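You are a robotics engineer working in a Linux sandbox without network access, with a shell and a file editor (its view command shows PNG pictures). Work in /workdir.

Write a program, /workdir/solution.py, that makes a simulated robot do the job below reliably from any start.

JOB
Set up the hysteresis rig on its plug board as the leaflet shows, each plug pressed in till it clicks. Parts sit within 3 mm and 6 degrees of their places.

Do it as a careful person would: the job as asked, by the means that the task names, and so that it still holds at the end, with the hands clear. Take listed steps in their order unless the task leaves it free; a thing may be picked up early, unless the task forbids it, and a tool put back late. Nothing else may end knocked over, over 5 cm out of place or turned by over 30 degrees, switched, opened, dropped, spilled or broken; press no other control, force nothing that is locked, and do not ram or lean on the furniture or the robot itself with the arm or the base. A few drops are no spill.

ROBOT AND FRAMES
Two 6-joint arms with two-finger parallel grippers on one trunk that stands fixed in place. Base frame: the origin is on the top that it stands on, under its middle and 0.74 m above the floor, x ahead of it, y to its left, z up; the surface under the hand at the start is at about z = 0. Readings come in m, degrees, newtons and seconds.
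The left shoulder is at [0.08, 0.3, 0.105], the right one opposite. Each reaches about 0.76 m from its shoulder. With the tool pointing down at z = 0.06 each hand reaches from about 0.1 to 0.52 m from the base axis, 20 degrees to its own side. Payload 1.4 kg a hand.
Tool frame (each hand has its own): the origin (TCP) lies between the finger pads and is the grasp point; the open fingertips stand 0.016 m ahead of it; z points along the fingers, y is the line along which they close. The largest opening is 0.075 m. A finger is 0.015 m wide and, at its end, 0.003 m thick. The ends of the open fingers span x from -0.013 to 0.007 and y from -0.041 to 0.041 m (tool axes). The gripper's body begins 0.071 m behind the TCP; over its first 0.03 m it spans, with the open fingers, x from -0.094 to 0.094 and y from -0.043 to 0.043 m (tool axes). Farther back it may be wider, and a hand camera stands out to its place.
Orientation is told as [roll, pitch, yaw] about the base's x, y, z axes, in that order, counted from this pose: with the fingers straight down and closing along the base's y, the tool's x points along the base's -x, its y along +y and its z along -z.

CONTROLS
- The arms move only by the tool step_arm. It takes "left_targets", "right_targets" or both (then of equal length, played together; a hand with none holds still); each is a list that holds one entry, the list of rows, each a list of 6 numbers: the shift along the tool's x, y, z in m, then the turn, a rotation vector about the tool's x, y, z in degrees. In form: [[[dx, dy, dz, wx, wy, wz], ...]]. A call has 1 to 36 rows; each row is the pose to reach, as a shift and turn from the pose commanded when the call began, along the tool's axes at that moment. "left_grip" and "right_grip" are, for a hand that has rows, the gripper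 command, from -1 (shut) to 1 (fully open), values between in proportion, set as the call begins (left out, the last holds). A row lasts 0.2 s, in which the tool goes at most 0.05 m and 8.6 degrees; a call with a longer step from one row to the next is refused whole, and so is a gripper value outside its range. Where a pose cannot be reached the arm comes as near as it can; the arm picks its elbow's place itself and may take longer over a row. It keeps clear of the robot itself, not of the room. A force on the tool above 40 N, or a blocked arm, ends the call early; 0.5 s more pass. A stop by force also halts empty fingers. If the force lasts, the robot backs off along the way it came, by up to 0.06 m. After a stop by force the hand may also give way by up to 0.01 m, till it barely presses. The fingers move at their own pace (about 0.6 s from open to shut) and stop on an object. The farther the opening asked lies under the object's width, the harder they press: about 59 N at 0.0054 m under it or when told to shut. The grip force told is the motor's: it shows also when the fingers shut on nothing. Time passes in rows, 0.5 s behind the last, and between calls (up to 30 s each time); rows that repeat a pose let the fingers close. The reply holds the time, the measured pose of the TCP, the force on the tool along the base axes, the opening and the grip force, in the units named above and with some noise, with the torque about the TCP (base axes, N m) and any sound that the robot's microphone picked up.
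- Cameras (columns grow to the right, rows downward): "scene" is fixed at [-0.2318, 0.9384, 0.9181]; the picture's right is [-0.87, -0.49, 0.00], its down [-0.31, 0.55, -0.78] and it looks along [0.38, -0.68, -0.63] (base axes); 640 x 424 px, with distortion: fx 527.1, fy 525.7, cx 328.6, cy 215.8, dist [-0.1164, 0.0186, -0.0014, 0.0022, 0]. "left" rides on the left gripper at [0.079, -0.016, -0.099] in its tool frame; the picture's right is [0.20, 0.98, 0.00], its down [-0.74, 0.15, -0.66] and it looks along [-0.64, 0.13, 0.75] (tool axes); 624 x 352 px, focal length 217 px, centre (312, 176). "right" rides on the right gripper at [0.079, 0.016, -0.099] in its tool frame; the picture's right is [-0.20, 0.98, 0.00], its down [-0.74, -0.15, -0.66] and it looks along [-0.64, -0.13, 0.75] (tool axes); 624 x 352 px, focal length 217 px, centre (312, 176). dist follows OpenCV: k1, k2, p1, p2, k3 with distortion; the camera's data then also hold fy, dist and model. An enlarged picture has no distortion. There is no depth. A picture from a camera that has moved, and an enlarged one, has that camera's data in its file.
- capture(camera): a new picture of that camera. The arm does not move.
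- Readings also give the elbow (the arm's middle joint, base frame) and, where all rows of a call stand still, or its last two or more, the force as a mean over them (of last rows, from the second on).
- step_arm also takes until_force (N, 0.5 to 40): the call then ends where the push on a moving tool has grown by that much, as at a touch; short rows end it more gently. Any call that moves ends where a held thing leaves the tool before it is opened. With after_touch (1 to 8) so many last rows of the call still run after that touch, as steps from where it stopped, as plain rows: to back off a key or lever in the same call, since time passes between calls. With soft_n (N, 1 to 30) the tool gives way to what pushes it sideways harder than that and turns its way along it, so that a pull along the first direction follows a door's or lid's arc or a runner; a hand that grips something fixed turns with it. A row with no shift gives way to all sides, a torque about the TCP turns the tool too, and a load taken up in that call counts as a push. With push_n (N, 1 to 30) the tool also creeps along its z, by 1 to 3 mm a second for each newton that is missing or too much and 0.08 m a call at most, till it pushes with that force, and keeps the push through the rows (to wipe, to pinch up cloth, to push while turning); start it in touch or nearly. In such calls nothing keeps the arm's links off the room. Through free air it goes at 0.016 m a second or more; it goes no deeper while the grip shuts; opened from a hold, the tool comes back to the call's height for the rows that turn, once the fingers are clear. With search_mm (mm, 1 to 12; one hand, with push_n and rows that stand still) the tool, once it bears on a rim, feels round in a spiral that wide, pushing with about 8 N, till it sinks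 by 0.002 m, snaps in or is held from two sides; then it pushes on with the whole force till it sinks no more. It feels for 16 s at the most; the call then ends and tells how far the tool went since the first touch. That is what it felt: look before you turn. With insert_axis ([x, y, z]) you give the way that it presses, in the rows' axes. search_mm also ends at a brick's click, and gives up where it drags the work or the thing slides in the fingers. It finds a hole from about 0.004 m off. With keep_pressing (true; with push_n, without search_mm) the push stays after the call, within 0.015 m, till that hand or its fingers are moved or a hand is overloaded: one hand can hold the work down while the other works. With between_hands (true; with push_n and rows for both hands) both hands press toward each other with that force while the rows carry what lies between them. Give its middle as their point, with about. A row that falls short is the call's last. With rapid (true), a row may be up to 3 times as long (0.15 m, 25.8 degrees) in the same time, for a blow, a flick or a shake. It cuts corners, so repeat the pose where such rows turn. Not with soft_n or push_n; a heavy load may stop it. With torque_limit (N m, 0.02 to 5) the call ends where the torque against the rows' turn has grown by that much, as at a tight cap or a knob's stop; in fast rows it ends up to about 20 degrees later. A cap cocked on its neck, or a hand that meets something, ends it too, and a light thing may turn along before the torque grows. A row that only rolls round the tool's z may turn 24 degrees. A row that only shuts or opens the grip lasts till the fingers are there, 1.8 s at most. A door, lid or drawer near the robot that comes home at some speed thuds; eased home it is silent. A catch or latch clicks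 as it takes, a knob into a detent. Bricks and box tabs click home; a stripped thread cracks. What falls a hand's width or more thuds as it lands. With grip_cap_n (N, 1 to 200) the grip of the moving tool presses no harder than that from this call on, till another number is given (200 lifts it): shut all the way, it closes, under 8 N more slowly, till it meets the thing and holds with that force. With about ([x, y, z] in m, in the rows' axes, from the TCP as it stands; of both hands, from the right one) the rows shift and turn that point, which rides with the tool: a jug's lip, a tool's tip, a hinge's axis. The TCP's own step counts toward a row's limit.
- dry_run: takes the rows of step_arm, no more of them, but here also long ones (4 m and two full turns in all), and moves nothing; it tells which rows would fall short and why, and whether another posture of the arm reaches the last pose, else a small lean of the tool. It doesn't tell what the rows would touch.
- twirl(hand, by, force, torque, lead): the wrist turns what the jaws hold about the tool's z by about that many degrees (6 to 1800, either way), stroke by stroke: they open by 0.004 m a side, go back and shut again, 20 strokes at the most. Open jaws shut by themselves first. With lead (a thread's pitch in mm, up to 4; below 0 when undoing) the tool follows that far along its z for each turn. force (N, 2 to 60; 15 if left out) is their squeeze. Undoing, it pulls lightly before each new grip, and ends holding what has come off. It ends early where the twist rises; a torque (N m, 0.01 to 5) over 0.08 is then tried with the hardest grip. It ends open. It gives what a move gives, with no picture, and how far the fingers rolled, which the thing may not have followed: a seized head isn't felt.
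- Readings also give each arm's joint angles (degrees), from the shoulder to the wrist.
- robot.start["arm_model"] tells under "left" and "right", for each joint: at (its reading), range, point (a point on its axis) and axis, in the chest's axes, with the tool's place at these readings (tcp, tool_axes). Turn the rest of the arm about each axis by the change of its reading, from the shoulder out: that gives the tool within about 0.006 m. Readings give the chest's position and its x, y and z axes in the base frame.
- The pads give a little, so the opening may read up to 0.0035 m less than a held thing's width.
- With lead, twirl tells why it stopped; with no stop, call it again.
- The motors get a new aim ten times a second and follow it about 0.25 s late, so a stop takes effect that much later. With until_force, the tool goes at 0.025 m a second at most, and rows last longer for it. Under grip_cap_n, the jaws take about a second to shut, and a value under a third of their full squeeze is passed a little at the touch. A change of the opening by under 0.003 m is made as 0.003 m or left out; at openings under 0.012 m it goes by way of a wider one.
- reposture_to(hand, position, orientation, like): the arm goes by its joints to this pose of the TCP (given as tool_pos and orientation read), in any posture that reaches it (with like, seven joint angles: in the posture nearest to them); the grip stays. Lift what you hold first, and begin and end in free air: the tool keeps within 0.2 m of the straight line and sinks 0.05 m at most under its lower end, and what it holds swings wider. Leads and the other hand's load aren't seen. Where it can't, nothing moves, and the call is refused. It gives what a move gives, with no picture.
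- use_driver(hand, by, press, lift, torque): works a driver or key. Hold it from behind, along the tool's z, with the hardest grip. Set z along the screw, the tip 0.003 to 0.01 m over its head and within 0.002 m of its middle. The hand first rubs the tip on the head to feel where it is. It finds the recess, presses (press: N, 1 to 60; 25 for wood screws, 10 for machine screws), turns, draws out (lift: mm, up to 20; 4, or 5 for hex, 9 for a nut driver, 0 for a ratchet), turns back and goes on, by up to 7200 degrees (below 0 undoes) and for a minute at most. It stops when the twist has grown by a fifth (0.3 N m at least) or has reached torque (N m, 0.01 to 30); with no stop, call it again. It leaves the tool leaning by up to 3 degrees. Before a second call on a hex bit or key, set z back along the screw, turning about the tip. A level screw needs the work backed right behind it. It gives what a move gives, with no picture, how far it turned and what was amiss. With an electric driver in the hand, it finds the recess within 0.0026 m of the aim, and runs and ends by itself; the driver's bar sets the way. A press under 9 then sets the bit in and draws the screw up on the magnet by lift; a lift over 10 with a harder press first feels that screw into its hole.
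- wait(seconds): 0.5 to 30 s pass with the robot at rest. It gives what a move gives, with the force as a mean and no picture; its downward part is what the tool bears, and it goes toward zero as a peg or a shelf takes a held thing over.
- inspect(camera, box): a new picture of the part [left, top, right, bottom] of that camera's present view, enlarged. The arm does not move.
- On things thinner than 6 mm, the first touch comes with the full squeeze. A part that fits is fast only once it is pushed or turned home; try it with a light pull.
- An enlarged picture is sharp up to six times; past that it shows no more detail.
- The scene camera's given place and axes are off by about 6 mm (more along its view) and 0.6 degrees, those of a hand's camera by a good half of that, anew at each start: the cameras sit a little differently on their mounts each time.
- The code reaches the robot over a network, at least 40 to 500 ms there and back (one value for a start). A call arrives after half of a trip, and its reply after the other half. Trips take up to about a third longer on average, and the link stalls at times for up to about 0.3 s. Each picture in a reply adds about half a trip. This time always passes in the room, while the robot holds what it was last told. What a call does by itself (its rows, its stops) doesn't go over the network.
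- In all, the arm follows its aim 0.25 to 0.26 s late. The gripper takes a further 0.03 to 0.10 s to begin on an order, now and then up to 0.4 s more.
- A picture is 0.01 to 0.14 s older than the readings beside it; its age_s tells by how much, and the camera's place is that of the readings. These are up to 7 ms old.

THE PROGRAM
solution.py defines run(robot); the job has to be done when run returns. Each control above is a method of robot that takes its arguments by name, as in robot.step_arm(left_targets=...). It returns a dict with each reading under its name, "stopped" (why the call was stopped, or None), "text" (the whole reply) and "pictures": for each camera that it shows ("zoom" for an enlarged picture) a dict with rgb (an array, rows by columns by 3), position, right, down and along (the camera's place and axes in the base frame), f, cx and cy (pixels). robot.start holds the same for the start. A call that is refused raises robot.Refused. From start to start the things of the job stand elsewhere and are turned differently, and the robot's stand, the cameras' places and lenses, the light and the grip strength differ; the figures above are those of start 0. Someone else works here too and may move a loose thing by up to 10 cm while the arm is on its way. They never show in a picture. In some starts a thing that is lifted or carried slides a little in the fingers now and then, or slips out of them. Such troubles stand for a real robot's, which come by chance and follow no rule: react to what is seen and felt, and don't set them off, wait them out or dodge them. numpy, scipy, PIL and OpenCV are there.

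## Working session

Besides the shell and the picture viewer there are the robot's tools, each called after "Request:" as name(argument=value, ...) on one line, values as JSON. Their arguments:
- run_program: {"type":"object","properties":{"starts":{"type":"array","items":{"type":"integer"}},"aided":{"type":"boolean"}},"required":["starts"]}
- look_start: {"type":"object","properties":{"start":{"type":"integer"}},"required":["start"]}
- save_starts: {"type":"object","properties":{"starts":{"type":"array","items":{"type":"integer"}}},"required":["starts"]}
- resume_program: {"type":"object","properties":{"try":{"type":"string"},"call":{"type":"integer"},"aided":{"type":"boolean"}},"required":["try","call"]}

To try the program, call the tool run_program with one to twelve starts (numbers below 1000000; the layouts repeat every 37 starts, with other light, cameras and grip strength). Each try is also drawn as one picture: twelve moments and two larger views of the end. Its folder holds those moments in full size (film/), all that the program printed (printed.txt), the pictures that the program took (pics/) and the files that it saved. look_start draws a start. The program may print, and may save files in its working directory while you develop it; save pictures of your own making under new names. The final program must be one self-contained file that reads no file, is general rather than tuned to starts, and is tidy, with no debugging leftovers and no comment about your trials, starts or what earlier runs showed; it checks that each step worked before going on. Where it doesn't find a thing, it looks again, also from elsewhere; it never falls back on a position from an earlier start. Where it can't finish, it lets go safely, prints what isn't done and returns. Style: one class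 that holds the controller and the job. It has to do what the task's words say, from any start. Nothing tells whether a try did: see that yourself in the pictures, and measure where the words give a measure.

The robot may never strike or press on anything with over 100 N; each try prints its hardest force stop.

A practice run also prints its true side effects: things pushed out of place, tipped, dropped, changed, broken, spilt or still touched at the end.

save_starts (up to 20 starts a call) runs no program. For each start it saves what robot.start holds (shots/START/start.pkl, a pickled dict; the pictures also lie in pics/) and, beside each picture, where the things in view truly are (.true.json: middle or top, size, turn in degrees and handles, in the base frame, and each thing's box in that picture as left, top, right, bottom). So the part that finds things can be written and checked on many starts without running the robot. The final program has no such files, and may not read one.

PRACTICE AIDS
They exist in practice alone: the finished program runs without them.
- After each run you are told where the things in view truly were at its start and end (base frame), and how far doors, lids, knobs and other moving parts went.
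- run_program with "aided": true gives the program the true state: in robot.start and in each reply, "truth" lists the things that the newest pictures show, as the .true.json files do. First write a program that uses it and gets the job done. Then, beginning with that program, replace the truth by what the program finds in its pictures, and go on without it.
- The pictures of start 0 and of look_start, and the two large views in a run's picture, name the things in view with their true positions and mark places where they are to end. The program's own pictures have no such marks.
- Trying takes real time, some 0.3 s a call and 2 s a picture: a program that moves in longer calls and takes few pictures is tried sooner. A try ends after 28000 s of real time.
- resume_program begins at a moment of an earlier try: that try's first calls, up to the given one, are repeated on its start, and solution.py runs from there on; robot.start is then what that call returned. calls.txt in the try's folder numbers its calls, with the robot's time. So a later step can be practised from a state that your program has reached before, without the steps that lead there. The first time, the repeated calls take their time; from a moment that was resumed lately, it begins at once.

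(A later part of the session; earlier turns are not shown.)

```bash
cd /workdir && sed -n 1,400p src/g_rig.py
```

```text
# ---------------------------------------------------------------- the robot at work

# Joint angles of the right arm; the left arm mirrors them.
PARK = (-40, -15, 105, 80, 0, 0)
SURVEY = [(-35, -9, 93, 80, -17, 7), (-7, -16, 95, 77, 14, 78), (2, 13, 80, 74, 36, 99), (42, -8, 102, 79, 20, 107),
          (52, -13, 100, 77, -5, -32), (30, -31, 128, 25, 44, -93), (49, 1, 86, 79, 11, -87), (-37, 5, 88, 82, -45, -83),
          (0, 8, 107, 80, -39, -34)]
MIRROR = {"right": np.ones(6), "left": np.array([-1, 1, 1, 1, -1, -1])}
PLAY = np.array([0.6, 0, 0, 0.5, 1, 1.2])
WIDEST, LOOKING = 0.075, 0.019
BLOCKED = 3.6 * MM  # A lag beyond what the joints' friction makes.
PROUD = 2.4 * MM  # How high a plug stands in its socket before it clicks.
CORE_SEAT = shift(0, CRADLE_Y * MM, BOARD_TOP * MM)
# The leaflet's steps: the parts of each and their places on the board.
STEPS = [[(kind, shift(x * MM, y * MM, BOARD_TOP * MM)) for kind in kinds for x, y in SOCKETS[kind]]
         for kinds in (("link",), ("white", "yellow", "orange", "green"))]
STEPS += [[("core", CORE_SEAT)], *([(kind, CORE_SEAT @ shift(x * MM, 0, 0.04))] for kind, x in COILS.items()),
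          [("yoke", CORE_SEAT @ shift(z=0.07))]]
NAMES = {"link": "link plug", "white": "fuse plug", "yellow": "yellow resistor plug", "orange": "orange resistor plug",
         "green": "capacitor plug", "core": "ferrite core", "red": "red coil", "blue": "blue coil", "yoke": "ferrite yoke"}
MOST_TROUBLES, MOST_TRANSFERS, MOST_DABS, MOST_TIPS = 14, 80, 12, 6


class HysteresisRig:
    """The controller of both arms and the job. Whatever goes wrong raises RuntimeError and leads to a new survey."""

    def __init__(self, robot):
        self.robot, self.rng = robot, np.random.default_rng(0)
        self.held, self.way_out, self.stations, self.shunned, self.clicked = None, {}, {}, [], False
        self.lens = {hand: robot.start["pictures"][hand] for hand in HANDS}
        self.read, self.joints, self.width, self.mounts, self.zero = {}, {}, {}, {}, dict.fromkeys(HANDS, 0)
        self.note(robot.start)
        for hand in HANDS:
            # The tool's readings lie a steady bit beside the cameras' places, and are brought in line with them.
            self.mounts[hand] = inverse(self.read[hand]) @ self.camera_pose(self.lens[hand])
            self.zero[hand] = self.read[hand][:3, :3] @ (self.mounts[hand][:3, 3] - CAMERA_PLACE[hand])
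            self.mounts[hand][:3, 3] = CAMERA_PLACE[hand]
        self.note(robot.start)
        self.aim, self.aim_known = dict(self.read), dict.fromkeys(HANDS, True)
        self.errors = np.zeros(ERROR_COUNT)
        self.arms = {hand: arm_errors(self.errors, hand) for hand in HANDS}
        self.cast, self.slabs, self.parts, self.cloth = {}, {}, [], np.zeros(MAP_SIZE, np.float32)
        self.steps = [[Record(kind=kind, pose=pose, part=None, home=False) for kind, pose in step] for step in STEPS]

    # ------------------------------------------------------------ moving

    def note(self, reply):
        self.reply = reply
        self.clicked |= "snap" in reply["text"]
        for hand in HANDS:
            pose = shift(*np.array(reply[hand + "_tool_pos"]) + self.zero[hand])
            pose[:3, :3] = Rotation.from_euler("xyz", reply[hand + "_orientation"], degrees=True).as_matrix() @ DOWN[:3, :3]
            self.read[hand], self.joints[hand], self.width[hand] = pose, backward(hand, pose), reply[hand + "_grip_width"]

    def tool(self, hand):
        return true_tool(self.arms[hand], self.joints[hand])

    def lag(self, hand):
        """How far the tool is above the pose that it was sent to: it grows as the tool presses on something."""
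        return self.read[hand][2, 3] - self.aim[hand][2, 3]

    def play(self, hand, rows, touching=False, **options):
        """Sends the arm through rows of joint angles and keeps track of the pose that it was last sent to."""
        if joint_room(np.array(rows)).min() < -1:
            raise RuntimeError("a pose is out of reach")
        poses = forward(hand, np.array(rows))
        for first in range(0, len(poses), 36):
            steps = [twist_of(inverse(self.aim[hand]) @ pose) / (1, 1, 1, DEG, DEG, DEG) for pose in poses[first:first + 36]]
            self.note(self.robot.step_arm(**{hand + "_targets": [np.array(steps).tolist()]}, **options))
            self.aim[hand] = poses[first:first + 36][-1]
            self.trace_move(hand, len(steps), touching, options)  #D
            miss = twist_of(inverse(self.aim[hand]) @ self.read[hand])
            allowed = 4 * MM if "out of reach" in self.reply["text"] else np.inf if touching or not self.aim_known[hand] else 0.015
            if self.reply["stopped"] or np.linalg.norm(miss[:3]) > allowed:
                self.aim[hand], self.aim_known[hand] = self.read[hand], False
                raise RuntimeError(f"the arm was stopped: {self.reply['stopped']}" if self.reply["stopped"] else "the arm fell short")
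        if not touching:
            self.aim[hand] = self.aim[hand] @ pose_of(miss * (0.3 if self.aim_known[hand] else 1))
            self.aim_known[hand] = True

    def follow(self, hand, waypoints, pace=0.04, **options):
        """Moves through joint waypoints, slowly at both ends."""
        waypoints = [backward(hand, self.aim[hand]), *waypoints]
        if not np.isfinite(waypoints).all():
            raise RuntimeError("a pose is out of reach")
        dense = np.concatenate([np.linspace(a, b, 25) for a, b in zip(waypoints, waypoints[1:])])
        poses = forward(hand, dense)
        way = np.r_[0, np.cumsum([max(distance, angle * 0.005) + 1e-7 for distance, angle in map(apart, poses, poses[1:])])]
        speed = np.minimum(min(pace, 0.038), 0.008 + 0.5 * np.minimum(way, way[-1] - way))
        clock = np.r_[0, np.cumsum(np.diff(way) / np.maximum(speed[1:], speed[:-1]))]
        ticks = np.linspace(0, clock[-1], int(clock[-1]) + 2)[1:]
        rows = np.stack([np.interp(ticks, clock, column) for column in dense.T], 1)
        self.play(hand, [*rows, rows[-1]], **options)

    def line(self, hand, tool, pace=0.02, **options):
        """Moves the tool straight to a pose."""
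        start = true_tool(self.arms[hand], backward(hand, self.aim[hand]))
        twist = twist_of(inverse(start) @ tool)
        self.follow(hand, joints_for(self.arms[hand], np.array([start @ pose_of(twist * k / 4) for k in (1, 2, 3, 4)])), pace, **options)

    def ease_to(self, hand, tool, touching=False):
        """Comes down to a pose with every joint turning one way, so that its play always lies on the same side."""
        joints, above = joints_for(self.arms[hand], np.array([tool, shift(z=6 * MM) @ tool]))
        start = above + np.where(above - joints > -0.1, PLAY, -PLAY)
        now = backward(hand, self.aim[hand])
        lead = np.linspace(now, start, 2 + int(np.nan_to_num(abs(start - now)).max() / 3.5))[1:]
        self.play(hand, [*lead, start, (start + joints) / 2, joints, joints], touching)

    def bear(self, hand, tool, force):
        """Bears down at a pose with about so many newtons; every joint is sent ahead by what it will yield."""
        joints = joints_for(self.arms[hand], shift(z=-force * FLEX) @ tool)
        self.follow(hand, [pushing(hand, joints, np.array([0, 0, -force]))], 0.006, touching=True)

    def set_fingers(self, hand, opening, touching=True):
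        self.play(hand, [backward(hand, self.aim[hand])], touching, **self.grip(hand, opening))

    @staticmethod
    def grip(hand, opening):
        return {hand + "_grip": float(np.clip(2 * opening / WIDEST - 1, -1, 1))}

    def heights(self, without=None, more=()):
        """The height map of everything that is known to stand on the table."""
        slabs = {name: pose for name, pose in self.slabs.items() if name != "leaflet"}
        leaflet = leaflet_solids(self.slabs["leaflet"]) if "leaflet" in self.slabs else []
        return height_map([*FIXTURES, *leaflet, *solids_of(slabs, self.standing(without)), *more])

    def standing(self, without=None):
        return [part for part in self.parts if part is not without and not (self.held and part is self.held.part)]

    def holds(self, hand):
        return self.held is not None and self.held.hand == hand

    def tool_points(self, hand, opening):
        """Points on the gripper and on what it holds."""
        if self.holds(hand):
            return np.r_[gripper_points(hand, self.width[hand]), carry(inverse(self.held.grasp), SHAPES[self.held.part.kind].outline)]
        return gripper_points(hand, opening)

    def travel(self, hand, joints, opening=LOOKING):
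        """Goes round or over everything to these joint angles; the other arm is parked first."""
        other = OTHER[hand]
        if not np.allclose(joints, PARK * MIRROR[hand]):
            self.park(other)
        heights = self.heights(more=arm_solids(self.arms[other], self.joints[other], self.width[other]))
        near_map, points = widened(heights, MM) - 2 * MM, self.tool_points(hand, opening)
        for margin, cloth in ((0.02, self.cloth), (0.008, 0.5 * self.cloth), (0.005, 0)):
            path = route(near_map, widened(np.maximum(heights, cloth), margin), self.arms[hand], self.joints[hand], joints, points, self.rng)
            if path:
                return self.follow(hand, path, 2 * margin, **({} if self.holds(hand) else self.grip(hand, opening)))
        raise RuntimeError("there is no free way")

    def park(self, hand):
        if abs(self.joints[hand] - PARK * MIRROR[hand]).max() > 4:
            self.travel(hand, PARK * MIRROR[hand])

    def leave(self, hand):
        """Takes the hand out of a tight place by the way that was kept free for it."""
        if hand in self.way_out:
            self.line(hand, self.way_out.pop(hand))

    # ------------------------------------------------------------ looking

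    @staticmethod
    def camera_pose(picture):
        u, _, v = np.linalg.svd(np.c_[picture["right"], picture["down"], picture["along"]])
        pose = shift(*picture["position"])
        pose[:3, :3] = u @ v
        return pose

    def mount(self, hand):
        return self.mounts[hand] @ self.arms[hand].mount

    def picture(self, hand, box=None):
        """A view from the hand's camera, enlarged to the box if one is given."""
        reply = self.robot.inspect(camera=hand, box=box) if box else self.robot.capture(camera=hand)
        picture = reply["pictures"]["zoom" if box else hand]
        self.clicked |= "snap" in reply["text"]
        self.read[hand] = self.camera_pose(picture) @ inverse(self.mounts[hand])
        self.joints[hand] = backward(hand, self.read[hand])
        view = Record(hand=hand, joints=self.joints[hand], rgb=picture["rgb"], f=picture["f"], whole=not box,
                      centre=np.array([picture["cx"], picture["cy"]]) - 0.5, carried=gripper_solids(self.width[hand]),
                      image=cv2.GaussianBlur(picture["rgb"], (0, 0), 0.6), blurred=cv2.GaussianBlur(picture["rgb"], (0, 0), 1.8))
        self.set_pose(view)
        self.trace_view(view)  #D
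        return view

    def set_pose(self, view):
        tool = true_tool(self.arms[view.hand], view.joints)
        view.pose, view.obstacles = tool @ self.mount(view.hand), placed(view.carried, tool)

    def prepare(self, view, margin):
        """Labels the view's colours, leaving out the hand."""
        view.labels = labelled(view.rgb, self.cast[view.hand])
        paint(view, view.obstacles, margin)
        view.pale = np.where(view.labels == LABEL["dark"], labelled(view.rgb, self.cast[view.hand], 2), view.labels)
        return view

    def look(self, hand, point, size):
        """An enlarged view that takes in so many metres round the point."""
        lens = self.lens[hand]
        whole = np.array(lens["rgb"].shape[1::-1])
        x, y, z = carry(inverse(self.tool(hand) @ self.mount(hand)), point[None])[0]
        extent = whole * np.clip(size * lens["f"] / z / whole[1], 1 / 6, 1)
        corner = np.clip(np.array([x, y]) / z * lens["f"] + (lens["cx"], lens["cy"]) - extent / 2, 0, whole - extent)
        return self.prepare(self.picture(hand, np.r_[corner, corner + extent].round().astype(int).tolist()), MM)

    def with_load(self, view):
        """The view with what the hand holds counted as a part of the hand."""
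        if self.holds(view.hand):
            view.carried = view.carried + placed(SHAPES[self.held.part.kind].solids, inverse(self.held.grasp))
            self.set_pose(view)
        return view

    def look_around(self, point, count, size=0.14):
        """Near views of a point from different sides."""
        far_map, solids = widened(np.maximum(self.heights(), self.cloth), 0.025), solids_of(self.slabs, self.standing())
        choices = {hand: viewpoints(far_map, self.arms[hand], self.mount(hand), point, solids, self.tool_points(hand, LOOKING), self.rng)
                   for hand in HANDS}
        hand = max(HANDS, key=lambda hand: len(choices[hand][0]))
        joints, eyes = choices[hand]
        views = []
        for index in spread_out(eyes, min(count, len(eyes))) if len(eyes) else ():
            self.travel(hand, joints[index])
            views.append(self.prepare(self.with_load(self.look(hand, point, size)), 3 * MM))
        return views

    def survey(self):
        """Looks over the whole table with both hands, and learns from it where everything is, the hands included."""
        views = []
        for hand in HANDS:
            self.park(hand)
        for hand in HANDS:
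            width, height = self.lens[hand]["rgb"].shape[1::-1]
            poses, heights = SURVEY * MIRROR[hand], widened(self.heights(), 0.012)
            for joints in poses[arm_is_clear(heights, self.arms[hand], poses, self.tool_points(hand, LOOKING))]:
                self.travel(hand, joints)
                boxes = [0, 0, width // 2, height // 2], [width // 2, 0, width, height // 2], None
                views += [self.with_load(self.picture(hand, box)) for box in boxes]
            if hand not in self.cast:
                self.cast[hand] = colour_cast([view for view in views if view.hand == hand])
        self.locate_slabs([self.prepare(view, 3 * MM) for view in views])
        self.locate_parts(views)

    def locate_slabs(self, views):
        """Finds the board, the block, the tray and the leaflet, and the arms' errors from how they show."""
        wholes = [view for view in views if view.whole]

        def sightings(name, pose, reaches, prior):
            result = []
            for group in (views[first:first + 3] for first in range(0, len(views), 3)):
                found = fit(group if reaches[0] < 10 else group[2:], SHAPES[name], pose, prior, reaches)
                if found.count > 50 and found.score > 0.4:
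                    information = loosened(found.information * found.score ** 4, stiffness(0.6, 0.12)) + np.eye(6)
                    result.append(Record(hand=group[0].hand, name=name, joints=group[0].joints, seen=inverse(group[0].pose) @ found.pose,
                                         root=np.linalg.cholesky(information).T, weight=(found.score - 0.4) * found.count))
            return result

        def learn(slabs, seen):
            if len(seen) < 3:
                raise RuntimeError("the plug board does not show")
            self.errors, slabs, _ = calibrate(self.errors, slabs, seen, self.mounts)
            self.arms = {hand: arm_errors(self.errors, hand) for hand in HANDS}
            for view in views:
                self.set_pose(view)
            return slabs

        def guesses(name, planes, yaws, count):
            found = slab_guesses(wholes, name, planes, yaws)
            if len(found) < count:
                raise RuntimeError(f"the {name} does not show")
            return found[:count]

        board, = guesses("board", [shift(z=BOARD_TOP * MM)], range(0, 180, 6), 1)
        trials = [(pose, sightings("board", pose, (25, 15, 8, 4, 2, 1), stiffness(20, 4))) for pose in (board, board @ turn(2, 180))]
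        board, seen = max(trials, key=lambda trial: sum(sighting.weight for sighting in trial[1]))
        slabs = learn({"board": board}, seen)
        slabs = learn(slabs, sightings("board", slabs["board"], (12, 7, 4, 2, 1), stiffness(10, 2)))
        woods = sorted(guesses("block", [shift(z=0.014)], range(0, 180, 4), 2), key=lambda pose: pose[1, 3])
        slabs.update(block=shift(z=0.006) @ woods[0], tray=shift(z=0.006) @ woods[1])
        for reaches, prior in (((12, 7, 4, 2, 1), stiffness(8, 1.5)), ((5, 3, 2, 1), stiffness(4, 0.7))):
            slabs = learn(slabs, sum((sightings(name, pose, reaches, prior) for name, pose in slabs.items()), []))
        leaning = [shift(x=x) @ turn(2, -90) @ turn(0, 60) @ shift(y=0.1525) for x in np.arange(0.38, 0.6, 0.015)]
        slabs["leaflet"] = fit(wholes, SHAPES["leaflet"], *guesses("leaflet", leaning, [0], 1), stiffness(20, 2), (20, 12, 6, 3, 2)).pose
        for name, pose in slabs.items():
            self.move_slab(name, pose)

    def move_slab(self, name, pose):
        """Notes a slab's new place; what is seated in it goes along."""
        for part in self.parts:
            if part.on == name:
                part.pose = pose @ inverse(self.slabs[name]) @ part.pose
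        self.slabs[name] = pose

    def goals(self):
        return [goal for step in self.steps for goal in step]

    def locate_parts(self, views):
        """Finds the parts that are not yet in place, with nearer looks where one is doubtful or missing."""
        self.check_goals(views)
        known = [goal.part for goal in self.goals() if goal.part]
        former = [part for part in self.standing() if all(part is not other for other in known)]
        if self.held:
            self.held.part.pose = shift(z=1)
            known.append(self.held.part)
        for looks_left in (2, 1, 0):
            colours = colour_map(views, self.slabs, known)
            found = find_parts(views, colours, self.slabs, known, former, self.rng)
            for part in found:
                part.pose = part.pose if part.on else settled(part.kind, part.pose, self.slabs)
            self.parts = known + found
            self.cloth = cloth_heights(colours, solids_of(self.slabs, self.parts))
            self.trace_parts()  #D
            known = known + [part for part in found if part.merit > SURE]
            former = [part for part in found if part.merit <= SURE]
            points = [middle_of(part) for part in former]
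            for kind, count in PART_COUNTS.items():
                if sum(part.kind == kind for part in self.parts) < count:
                    points += spots(colours, kind, solids_of(self.slabs, self.parts))[:2]
            if not points or not looks_left:
                break
            for point in points[:4]:
                views = views + self.look_around(point, 3)
        for part in self.loose_parts():
            self.claim(part)

    def loose_parts(self):
        return [part for part in self.standing() if all(part is not goal.part for goal in self.goals())]

    def ways_round(self, goal):
        """The poses in which a part meets this goal."""
        return self.slabs["board"] @ goal.pose @ turn(2, np.arange(0, 360, 90 if goal.kind in COILS else 180))

    def claim(self, part):
        """Notes that a part is in its place if it is; a plug is home only once it has clicked."""
        plug = part.kind in SOCKETS
        for goal in self.goals():
            for pose in self.ways_round(goal) if goal.kind == part.kind and not goal.part else ():
                miss = inverse(pose) @ part.pose
                distance, angle = apart(shift(z=np.clip(miss[2, 3], 0, 0.012 * plug)), miss)
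                if distance < 2.5 * MM and angle < 5:
                    goal.part, goal.home, part.on = part, not plug, "board"

    def check_goals(self, views):
        """Takes back every goal whose part these views plainly do not show in its place."""
        for goal in self.goals():
            if goal.part:
                share, count = colour_share(views, SHAPES[goal.kind], goal.part.pose, solids_of(self.slabs, self.standing(goal.part)))
                self.trace("check", goal.kind, share=share, count=count)  #D
                if count > 12 and share < 0.3:
                    goal.part.on, goal.part, goal.home = None, None, False

    def sight_slab(self, view, name):
        """Where this view shows the board or the block; its noted place follows by half."""
        others = {other: pose for other, pose in self.slabs.items() if other != name}
        obstacles = solids_of(others, self.standing()) + self.load_solids(view.hand)
        pose = self.slabs[name]
        frame = shift(*self.tool(view.hand)[:2, 3], pose[2, 3])
        found = refit(view, SHAPES[name], pose, frame, (4, 4, 1.5), (0.5, 0.5, 1.2), obstacles, self.rng)
        self.trace_fit(view, name, pose, found, obstacles)  #D
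        if found.score < 0.3 and found.count > 15:
            raise RuntimeError(f"the {name} is not where it was")
        step = twist_of(inverse(frame) @ found.pose @ inverse(pose) @ frame) * (0.5, 0.5, 0, 0, 0, 0.5)
        self.move_slab(name, frame @ pose_of(step) @ inverse(frame) @ pose)
        return found.pose

    def load_solids(self, hand):
        return placed(SHAPES[self.held.part.kind].solids, self.tool(hand) @ inverse(self.held.grasp)) if self.holds(hand) else []

    def sight(self, hand, part, again=False):
        """Where the hand, standing close before it, sees a part; how deep it lies follows from what bears it."""
        shape, level = SHAPES[part.kind], abs(part.pose[2, :3]).max() > 0.9999
        view = self.look(hand, middle_of(part), 0.12 if part.on or part.kind not in SOCKETS else 0.09)
        change, spread = np.eye(4), ((2.5, 2.5, 0.6), (0.3, 0.3, 4)) if level else ((2.5, 2.5, 1.5), (2, 2, 4))
        if again:
            spread = np.minimum(spread[0], 1.3), np.minimum(spread[1], 2)
        if part.on:
            change = self.sight_slab(view, part.on) @ inverse(self.slabs[part.on])
            spread = (0.3, 0.3, 0.4 if part.on == "block" else 3), (0.3, 0.3, 1)
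        obstacles = placed(solids_of(self.slabs, self.standing(part)), change)
        frame = change @ shift(*part.pose[:3, 3] if part.on else middle_of(part))
        found = refit(view, shape, change @ part.pose, frame, *spread, obstacles, self.rng)
        self.trace_fit(view, part.kind, change @ part.pose, found, obstacles)  #D
        if (found.score < 0.2 if again else found.score < 0.3 or found.share < 0.15) and found.count > 10:
            raise RuntimeError(f"the {NAMES[part.kind]} is not where it was")
        part.pose = settled(part.kind, found.pose, self.slabs) if level and not part.on else inverse(change) @ found.pose
        return found.pose

    def sight_held(self, view):
        """Measures how the part lies in the fingers: it keeps its distance from the camera, or has slid downwards."""
        held, tool = self.held, self.tool(view.hand)
        shape, pose = SHAPES[held.part.kind], tool @ inverse(between_pads(held.grasp, held.planned))
        sight = carry(inverse(held.grasp), shape.middle[None])[0] - self.mount(view.hand)[:3, 3]
        kept, slid = (refit(view, shape, pose, tool @ turn(1, np.arctan2(axis[0], axis[2]) / DEG), *spread, [], self.rng)
                      for axis, spread in ((sight, ((1, 0.5, 0.25), (0.3, 0.4, 0.3))), (tool[2], ((0.5, 0.5, 5), (0.3, 10, 0.3)))))
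        found = slid if slid.merit > kept.merit + 0.12 else kept
        self.trace_fit(view, held.part.kind, pose, found, [], f"held({slid.merit - kept.merit:.2f})")  #D
        if found.score < 0.15:
            raise RuntimeError(f"the {NAMES[held.part.kind]} does not show in the fingers")
        held.grasp = inverse(found.pose) @ tool
        distance, angle = apart(pose, found.pose)
```

```bash
cd /workdir && sed -n 400,805p src/g_rig.py
```

```text
        distance, angle = apart(pose, found.pose)
        if distance > 9 * MM or angle > 10:
            raise RuntimeError(f"the {NAMES[held.part.kind]} has slid in the fingers")

    def look_at_held(self):
        hand, shape = self.held.hand, SHAPES[self.held.part.kind]
        self.sight_held(self.look(hand, carry(self.tool(hand) @ inverse(self.held.grasp), shape.middle[None])[0], 0.05 + 2 * shape.half.max()))

    # ------------------------------------------------------------ planning

    def places_for(self, part, goal, maps, count):
        """The goal in every way round, and so many places where the part could be set down on its way."""
        places = [Record(pose=pose, on="board", goal=goal, extra=0) for pose in (self.ways_round(goal) if goal else ())]
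        if count and goal and part.kind in SOCKETS:
            places += [Record(pose=seat @ turn(2, way), on=name, goal=None, extra=1)
                       for name, seat in plug_seats(self.slabs) for way in (0, 180)
                       if name == "block" and all(apart(seat, other.pose)[0] > 0.03 for other in self.standing(part))]
        if count:
            centre = self.tool(self.held.hand)[:3, 3] if self.held else middle_of(part)
            trials = [*self.stations.get(part.kind, []), *resting_places(part.kind, centre, 6 * count, self.rng)]
            places += [Record(pose=pose, on=None, goal=None, extra=0.5 + (pose[2, 3] > BOARD_TOP * MM and part.kind in SOCKETS))
                       for pose in on_free_ground(part.kind, np.maximum(maps.exact, maps.cloth), trials)[:count + 200]]
        return places

    def place_costs(self, maps, hand, kind, grasps, places, gap=FINGER_GAPS[1], strict=True):
        """The cost of each place with each grasp; sockets have to be in the camera's view, and failures are shunned.

        Plans are strict about limits, so that they still hold when the part lies a little differently in the fingers.
        """
        poses, seated = np.array([place.pose for place in places]), np.array([place.on is not None for place in places])
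        lifts = np.where(seated, ENTRY[kind] + 0.018, 0.03)
        costs = np.concatenate([handling_costs(maps, self.arms[hand], grasps, poses[i:i + 50], lifts[i:i + 50], gap, strict)
                                for i in range(0, len(poses), 50)])
        dip = camera_dip(poses, grasps)
        seeing = np.where(dip > (0.33 if strict else 0.28), 5 * np.maximum(0.62 - dip, 0), np.inf)
        costs += np.where(seated[:, None], seeing, 2.5 * np.maximum(0.45 - dip, 0))
        for failed in (tool for own, tool in self.shunned if own == hand):
            for i in np.flatnonzero(np.linalg.norm(poses[:, :3, 3] - failed[:3, 3], axis=1) < 0.09):
                tools = inverse(failed) @ poses[i] @ grasps.tool
                costs[i] += 2 * (np.linalg.norm(tools[:, :3, 3], axis=1) < 0.02) * (np.trace(tools[:, :3, :3], axis1=1, axis2=2) > 2.85)
        return costs

    def maps(self, part):
        """Height maps of everything but this part, with more and more room kept round the things."""
        exact = self.heights(part)
        return Record(exact=exact, tight=widened(exact, MM), roomy=widened(exact, 3 * MM), wide=widened(exact, 6 * MM), cloth=self.cloth)

    def plan(self, part, goal, count):
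        """The cheapest chain of transfers that takes a part to its goal: its cost and its first grasp."""
        maps = self.maps(part)
        grasps, places = GRASPS[part.kind], self.places_for(part, goal, maps, count)
        costs = np.hstack([self.place_costs(maps, hand, part.kind, grasps, places) for hand in HANDS])
        arrived, holding = costs_to_go(costs, places)
        plan = Record(part=part, goal=goal, places=places, arrived=arrived, maps=maps)
        if self.held:
            plan.cost = self.best_place(plan)[0]
            return plan
        roomy, tight = (np.hstack([self.place_costs(maps, hand, part.kind, grasps, [part], gap)[0] for hand in HANDS]) for gap in FINGER_GAPS[1:])
        totals = np.minimum(roomy, tight + 0.7) + holding
        hand, index = divmod(totals.argmin(), len(grasps.tool))
        plan.next = places[(costs[:, totals.argmin()] + arrived).argmin()]
        plan.cost, plan.hand, plan.grasp, plan.width = totals.min(), HANDS[hand], grasps.tool[index], grasps.width[index]
        return plan

    def best_place(self, plan):
        """The cheapest of the plan's places for the part as it lies in the fingers, and its cost."""
        held = self.held
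        grasp = Record(outline=SHAPES[held.part.kind].outline, tool=held.grasp[None], width=np.array([held.width]), cost=np.zeros(1))
        lowered = Record(**{**vars(plan.maps), "tight": plan.maps.tight - 1.5 * MM})
        roomy, tight = (self.place_costs(maps, held.hand, held.part.kind, grasp, plan.places, gap, False)[:, 0]
                        for maps, gap in zip((plan.maps, lowered), FINGER_GAPS[1:]))
        totals = np.minimum(roomy, tight + 0.7) + plan.arrived
        totals[[held.doubted and place.on is not None for place in plan.places]] = np.inf
        return totals.min(), plan.places[totals.argmin()]

    def best_plan(self, goals):
        """A plan for one of these goals; those farthest from the plug block's arm come first."""
        for goal in sorted(goals, key=lambda goal: -np.linalg.norm((self.slabs["board"] @ goal.pose)[:3, 3] - arm_root("right"))):
            parts = [part for part in ([self.held.part] if self.held else self.loose_parts()) if part.kind == goal.kind]
            best = Record(cost=np.inf)
            for count, good_enough in ((0, 5), (400, 10), (1600, np.inf)):
                best = min([best] + [self.plan(part, goal, count) for part in parts], key=lambda plan: plan.cost)
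                if best.cost < good_enough:
                    useful = [place.pose for place, cost in zip(best.places, best.arrived) if not place.on and cost < best.cost]
                    self.stations = {goal.kind: useful[-200:]}
                    return best
        raise RuntimeError("no way to bring the " + " or the ".join(sorted({NAMES[goal.kind] for goal in goals})))

    def finger_gap(self, heights, hand, tool, width):
        """The widest gap beside a part that the fingers have room for."""
        return next((gap for gap in FINGER_GAPS if headroom(heights, carry(tool, gripper_points(hand, width + 2 * gap))) > 0), FINGER_GAPS[-1])

    # ------------------------------------------------------------ handling

    def pick(self, plan):
        """Takes the part up; returns False if it lies so differently that a new plan is needed."""
        hand, part, grasp = plan.hand, plan.part, plan.grasp
        planned = part.pose @ grasp
        gap = self.finger_gap(plan.maps.roomy, hand, planned, plan.width)
        gap = max(gap, min(self.finger_gap(plan.maps.tight, hand, planned, plan.width), FINGER_GAPS[1]))
        self.trace("pick", part.kind, hand=hand, cost=plan.cost, tool=planned, width=plan.width, gap=gap, on=part.on)  #D
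        self.shunned.append((hand, planned))
        self.travel(hand, joints_for(self.arms[hand], planned @ shift(z=-BACK_OFF)), plan.width + 2 * gap)
        tool = self.sight(hand, part) @ grasp
        distance, angle = apart(planned, tool)
        if distance > 8 * MM or angle > 12:
            self.shunned.pop()
            return False
        self.way_out[hand] = tool @ shift(z=-BACK_OFF)
        self.line(hand, tool @ shift(z=-0.026))
        tool = self.sight(hand, part, again=True) @ grasp
        self.line(hand, tool @ shift(z=-0.022))
        self.line(hand, tool, 0.008, touching=True)
        if np.linalg.norm(self.read[hand][:3, 3] - self.aim[hand][:3, 3]) > 5 * MM:
            raise RuntimeError(f"the fingers do not get round the {NAMES[part.kind]}")
        measured = between_pads(inverse(self.sight(hand, part, again=True)) @ self.tool(hand), grasp)
        self.set_fingers(hand, 0)
        if abs(self.width[hand] + MM - plan.width) > 3.5 * MM:
            self.set_fingers(hand, min(plan.width, self.width[hand] + 0.02) + 2 * gap)
            raise RuntimeError(f"the fingers do not shut squarely on the {NAMES[part.kind]}")
        self.held = Record(hand=hand, part=part, grasp=measured, planned=grasp, width=plan.width, origin=tool, troubles=0, doubted=False)
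        self.way_out[hand], part.on = shift(z=ENTRY[part.kind] + 0.018 if part.on else 0.03) @ tool, None
        self.leave(hand)
        self.look_at_held()
        self.shunned.pop()
        return True

    def bring(self, pose, pace=0.02, **options):
        """Moves the held part straight to a pose."""
        self.line(self.held.hand, pose @ self.held.grasp, pace, **options)

    def release(self, pose, heights):
        """Lets the part go where it is and draws the hand back."""
        held = self.held
        tool = pose @ held.grasp
        self.set_fingers(held.hand, held.width + 2 * self.finger_gap(heights, held.hand, self.tool(held.hand), held.width))
        self.held, self.way_out[held.hand] = None, tool @ shift(z=-BACK_OFF)
        self.leave(held.hand)

    def set_down(self, place, heights):
        """Sets the held part down on flat ground."""
        hand, part, pose = self.held.hand, self.held.part, place.pose
        self.travel(hand, joints_for(self.arms[hand], shift(z=0.03) @ pose @ self.held.grasp))
        self.look_at_held()
        self.way_out[hand] = shift(z=0.03) @ pose @ self.held.grasp
        self.bring(shift(z=6 * MM) @ pose)
        for depth in (1.5 * MM, 3.5 * MM):
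            self.bring(shift(z=-depth) @ pose, 0.004, touching=True)
            if self.lag(hand) > MM:
                break
        if self.lag(hand) > 6.5 * MM:
            raise RuntimeError(f"something is in the way of the {NAMES[part.kind]}")
        pose = shift(z=self.lag(hand) - depth) @ pose
        self.bring(pose, touching=True)
        part.pose = place.pose
        self.release(pose, heights)

    def sight_target(self, place, seat):
        """Where the hand sees the held part's seat; the part is measured in the same view."""
        hand, kind = self.held.hand, self.held.part.kind
        point = (self.slabs[place.on] @ seat @ shift(z=ENTRY[kind] / 2))[:3, 3]
        view = self.look(hand, point, 0.11 if kind in SOCKETS else 0.16)
        self.sight_held(view)
        slab = self.sight_slab(view, place.on)
        if kind in SOCKETS or kind == "core":
            return slab @ seat
        core = next(part for part in self.parts if part.kind == "core")
        change = slab @ inverse(self.slabs["board"])
        obstacles = placed(solids_of(self.slabs, self.standing(core)), change) + self.load_solids(hand)
        found = refit(view, SHAPES["core"], slab @ CORE_SEAT, slab @ CORE_SEAT, (0.6, 0.6, 0.2), (0.5, 0.15, 0.6), obstacles, self.rng)
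        self.trace_fit(view, "core", slab @ CORE_SEAT, found, obstacles)  #D
        return (found.pose @ inverse(CORE_SEAT) if found.score > 0.4 else slab) @ seat

    def line_up(self, place, seat):
        """Hovers with the part just over its seat till two looks agree; returns the seat as the hand sees it."""
        hand, hover = self.held.hand, shift(z=ENTRY[self.held.part.kind] + 5 * MM)
        target = self.sight_target(place, seat)
        for _ in range(4):
            before = target @ self.held.grasp
            self.ease_to(hand, target @ hover @ self.held.grasp)
            target = self.sight_target(place, seat)
            distance, angle = apart(before, target @ self.held.grasp)
            self.trace("line up", distance=distance / MM, angle=angle)  #D
            if distance < 2 * MM and angle < 1.5:
                break
        return target

    def lower(self, target, heights):
        """Lowers the part by these heights over its seat; returns where it went in, or None if it is held up."""
        hand = self.held.hand
        for index, height in enumerate(heights):
            self.bring(target @ shift(z=height), 0.005, touching=True)
            self.trace("feel", height=height / MM, lag=self.lag(hand) / MM)  #D
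            if self.lag(hand) > (1.6 * BLOCKED if index else BLOCKED):
                return None
            target = shift(*0.5 * (self.read[hand] - self.aim[hand])[:2, 3]) @ target
        return target

    def dab_in(self, place, seat):
        """Dabs the plug at its socket till it sinks in; each miss is looked at and tells where to try next."""
        hand, pins = self.held.hand, ENTRY["link"]
        misses, drift = [], np.zeros(3)
        for dab in range(MOST_DABS):
            if dab % 6 == 0:
                target = self.line_up(place, seat)
            aimed = likeliest_socket(self.held.grasp[:3, 1], misses, self.rng)
            x, y, yaw = aimed - drift
            spot = target @ shift(x * MM, y * MM) @ turn(2, yaw)
            self.ease_to(hand, spot @ shift(z=pins + 4 * MM) @ self.held.grasp, touching=True)
            entered = self.lower(spot, [pins - 7 * MM])
            if entered is not None:
                return entered
            self.bear(hand, spot @ shift(z=pins - 5 * MM) @ self.held.grasp, 9)
            reached = inverse(self.sight_target(place, seat)) @ self.tool(hand) @ inverse(self.held.grasp) @ shift(z=-pins)
            self.trace("miss" if reached[2, 3] > -4 * MM else "sunk", aimed=aimed, at=offset_of(reached), off=twist_of(reached)[2:5] / (MM, DEG, DEG))  #D
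            if reached[2, 3] < -4 * MM:
                return shift(*((self.tool(hand) @ inverse(self.held.grasp))[:2, 3] - spot[:2, 3]) / 2) @ spot
            stray = offset_of(reached) - aimed
            misses += [aimed + stray] + [aimed] * bool(misfit(stray) > 1.5)
            drift += 0.3 * np.clip(stray, -1.5, 1.5)
            self.follow(hand, joints_for(self.arms[hand], spot @ np.array([shift(z=pins), shift(z=pins + 8 * MM)]) @ self.held.grasp), 0.02, touching=True)
        return None

    def slide_in(self, place, seat):
        """Tips the part into its close-fitting seat, by one corner after another till it sinks in."""
        hand, kind = self.held.hand, self.held.part.kind
        heights, points, first = self.heights(), gripper_points(hand, self.width[hand]), ENTRY[kind] - 7 * MM

        def way(signs):
            return tipped_way(self.arms[hand], kind, target, self.held.grasp, signs)

        def room(signs):
            joints = way(signs)
            return joint_room(joints).min() if arm_is_clear(heights, self.arms[hand], np.nan_to_num(joints[:2]), points).all() else -1

        target = self.sight_target(place, seat)
        corners = sorted(itertools.product((-1, 1), repeat=2), key=room, reverse=True)
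        for signs in ([signs for signs in corners if room(signs) > 1] * MOST_TIPS)[:MOST_TIPS]:
            self.follow(hand, way(signs)[:1], 0.02, touching=True)
            for _ in range(2):
                target = self.sight_target(place, seat)
                self.ease_to(hand, true_tool(self.arms[hand], way(signs)[0]))
            for joints in way(signs)[1:]:
                self.follow(hand, [joints], 0.006, touching=True)
            entered = self.lower(target, np.linspace(first, 0, 1 + int(np.ceil(first / 0.011 - 0.01))))
            self.trace("tipped", signs=signs, room=room(signs), entered=entered is not None)  #D
            if entered is not None:
                return entered
            self.bring(target @ shift(z=ENTRY[kind] + 0.01), 0.008, touching=True)
        return None

    def press(self, hand, tool):
        """Presses down at this pose, harder and harder, till a plug clicks, and eases off again."""
        for force in range(8, 37, 4):
            if not self.clicked and self.reply[hand + "_force"][2] < 31:
                self.bear(hand, shift(z=PROUD) @ tool, force)
                last = force  #D
        self.trace("press", depth=locals().get("last", 0), clicked=self.clicked, force=self.reply[hand + "_force"], off=dd(tool, self.tool(hand)))  #D
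        self.follow(hand, [joints_for(self.arms[hand], tool)], 0.012, touching=True)

    def press_home(self, goal):
        """Presses a plug that stands in its socket with the shut fingertips, as nearly from above as an arm can."""
        plug, maps = goal.part, self.maps(goal.part)
        costs = np.array([self.place_costs(maps, hand, plug.kind, POKES, [plug], 0)[0] for hand in HANDS])
        if costs.min() == np.inf:
            raise RuntimeError(f"no way to press the {NAMES[plug.kind]}")
        hand, poke = HANDS[costs.min(1).argmin()], POKES.tool[costs.min(0).argmin()]
        self.trace("poke", plug.kind, hand=hand, cost=costs.min(), tool=plug.pose @ poke)  #D
        self.shunned.append((hand, plug.pose @ poke))
        self.travel(hand, joints_for(self.arms[hand], plug.pose @ poke @ shift(z=-BACK_OFF)))
        self.way_out[hand], self.clicked = plug.pose @ poke @ shift(z=-BACK_OFF), False
        seen = self.sight(hand, plug)
        self.line(hand, shift(z=0.014) @ seen @ poke, **self.grip(hand, 0))
        self.line(hand, shift(z=2 * MM) @ seen @ poke, 0.008, touching=True)
        self.press(hand, shift(z=-self.height_of(goal)) @ seen @ poke)
        self.line(hand, shift(z=0.014) @ seen @ poke, touching=True)
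        self.line(hand, self.way_out.pop(hand), **self.grip(hand, LOOKING))
        self.sight(hand, plug)
        self.trace("poked", clicked=self.clicked, height=self.height_of(goal) / MM)  #D
        goal.home = self.clicked or self.height_of(goal) < 0.4 * PROUD
        if not goal.home:
            raise RuntimeError(f"the {NAMES[plug.kind]} does not click")

    def height_of(self, goal):
        """How far a goal's part was last seen to stand above its place."""
        return (inverse(self.slabs["board"] @ goal.pose) @ goal.part.pose)[2, 3]

    def insert(self, place, heights):
        """Puts the held part into a socket, into the cradle or onto the core; if it will not go in, it stays held."""
        hand, part = self.held.hand, self.held.part
        seat, above = inverse(self.slabs[place.on]) @ place.pose, shift(z=ENTRY[part.kind] + 0.018)
        self.shunned.append((hand, place.pose @ self.held.grasp))
        self.travel(hand, joints_for(self.arms[hand], place.pose @ above @ self.held.grasp))
        self.way_out[hand], self.clicked = place.pose @ above @ self.held.grasp, False
        target = (self.dab_in if part.kind in SOCKETS else self.slide_in)(place, seat)
        clicks = place.goal is not None and part.kind in SOCKETS
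        if target is not None and clicks:
            self.press(hand, target @ self.held.grasp)
        elif target is not None:
            self.bring(target @ shift(z=-1.5 * MM), 0.004, touching=True)
        if target is None or self.lag(hand) > 9 * MM:
            self.trace("REFUSED", part.kind, lag=self.lag(hand) / MM)  #D
            self.held.doubted = True
            return self.leave(hand)
        self.shunned.pop()
        part.pose, part.on = self.slabs[place.on] @ seat, place.on
        if clicks:
            place.goal.part, place.goal.home = part, self.clicked
        self.release(target, heights)
        if not clicks:
            self.sight(hand, part)
            self.claim(part)
        self.trace("placed", part.kind, on=place.on, goal=place.goal and place.goal.home, clicked=self.clicked, miss=twist_of(inverse(self.slabs[place.on] @ seat) @ part.pose) / (MM, MM, MM, DEG, DEG, DEG))  #D

    def transfer(self, goals):
        """Brings a part to one of these goals, or one station nearer to it."""
        if self.held and (self.held.troubles > 1 or all(goal.kind != self.held.part.kind for goal in goals)):
            self.put_away()
            raise RuntimeError("a part had to be put aside")
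        plan = self.best_plan(goals)
        if not self.held and not self.pick(plan):
            return
        cost, place = self.best_place(plan)
        if cost > plan.cost:
            self.shunned.append((plan.hand, plan.next.pose @ plan.grasp))
            plan = self.best_plan([plan.goal])
            cost, place = self.best_place(plan)
        self.trace("place", plan.part.kind, cost=cost, on=place.on, goal=place.goal is not None, pose=place.pose, tool=place.pose @ self.held.grasp)  #D
        (self.insert if place.on else self.set_down)(place, plan.maps.roomy)

    def put_away(self):
        """Sets the held part down on free ground by feel, however it lies in the fingers."""
        hand, part = self.held.hand, self.held.part
        maps = self.maps(part)
        places = self.places_for(part, None, maps, 1500)
        cost, place = self.best_place(Record(places=places, arrived=np.array([3 * place.extra for place in places]), maps=maps))
        tool = place.pose @ self.held.grasp if cost < np.inf else self.held.origin
        self.travel(hand, joints_for(self.arms[hand], shift(z=0.03) @ tool))
        self.way_out[hand] = shift(z=0.03) @ tool
        for height in np.arange(0.022, -0.009, -0.002):
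            self.line(hand, shift(z=height) @ tool, touching=True)
            if self.lag(hand) > 3 * MM or self.reply[hand + "_force"][2] > 8:
                break
        part.pose = self.tool(hand) @ inverse(self.held.grasp)
        self.release(part.pose, maps.tight)

    # ------------------------------------------------------------ the job

    def recover(self):
        """Gets both hands out of where they are, and notes whether the part is still held."""
        if self.held:
            self.held.troubles += 1
            self.set_fingers(self.held.hand, 0)
            if self.width[self.held.hand] < 0.006:
                self.parts = self.standing()
                self.held = None
        for hand in HANDS:
            self.leave(hand)

    def advance(self):
        """Does the next thing that the leaflet asks for; returns False once everything is seen to be in place."""
        for step in self.steps:
            undone = [goal for goal in step if not goal.home]
            standing = [goal for goal in undone if goal.part]
            if standing and not self.held:
                self.press_home(standing[0])
            elif undone:
                self.transfer([goal for goal in undone if not goal.part])
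            if undone:
                return True
        self.check_goals(self.look_around((self.slabs["board"] @ shift(z=0.05))[:3, 3], 3, 0.3))
        if not all(goal.home for goal in self.goals()):
            raise RuntimeError("a part has left its place")
        return False

    def work(self):
        troubles, surveyed = 0, False
        for _ in range(MOST_TRANSFERS):
            try:
                if not surveyed:
                    self.recover()
                    self.survey()
                    surveyed = True
                if not self.advance():
                    break
            except (RuntimeError, self.robot.Refused) as trouble:
                print("Looking again:", trouble)
                self.trace("TROUBLE", str(trouble))  #D
                troubles, surveyed = troubles + 1, False
                if troubles >= MOST_TROUBLES:
                    break
        self.finish()

    def finish(self):
        """Lets go of what is held, takes the hands clear and tells what is not done."""
        for action in (self.recover, lambda: self.held and self.put_away(), *(lambda hand=hand: self.park(hand) for hand in HANDS)):
            try:
                action()
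            except (RuntimeError, self.robot.Refused) as trouble:
                print("While taking the hands clear:", trouble)
        undone = [NAMES[goal.kind] for goal in self.goals() if not goal.home]
        print("Not in place: " + ", ".join(undone) if undone else "The hysteresis rig is set up.")


def run(robot):
    HysteresisRig(robot).work()
```

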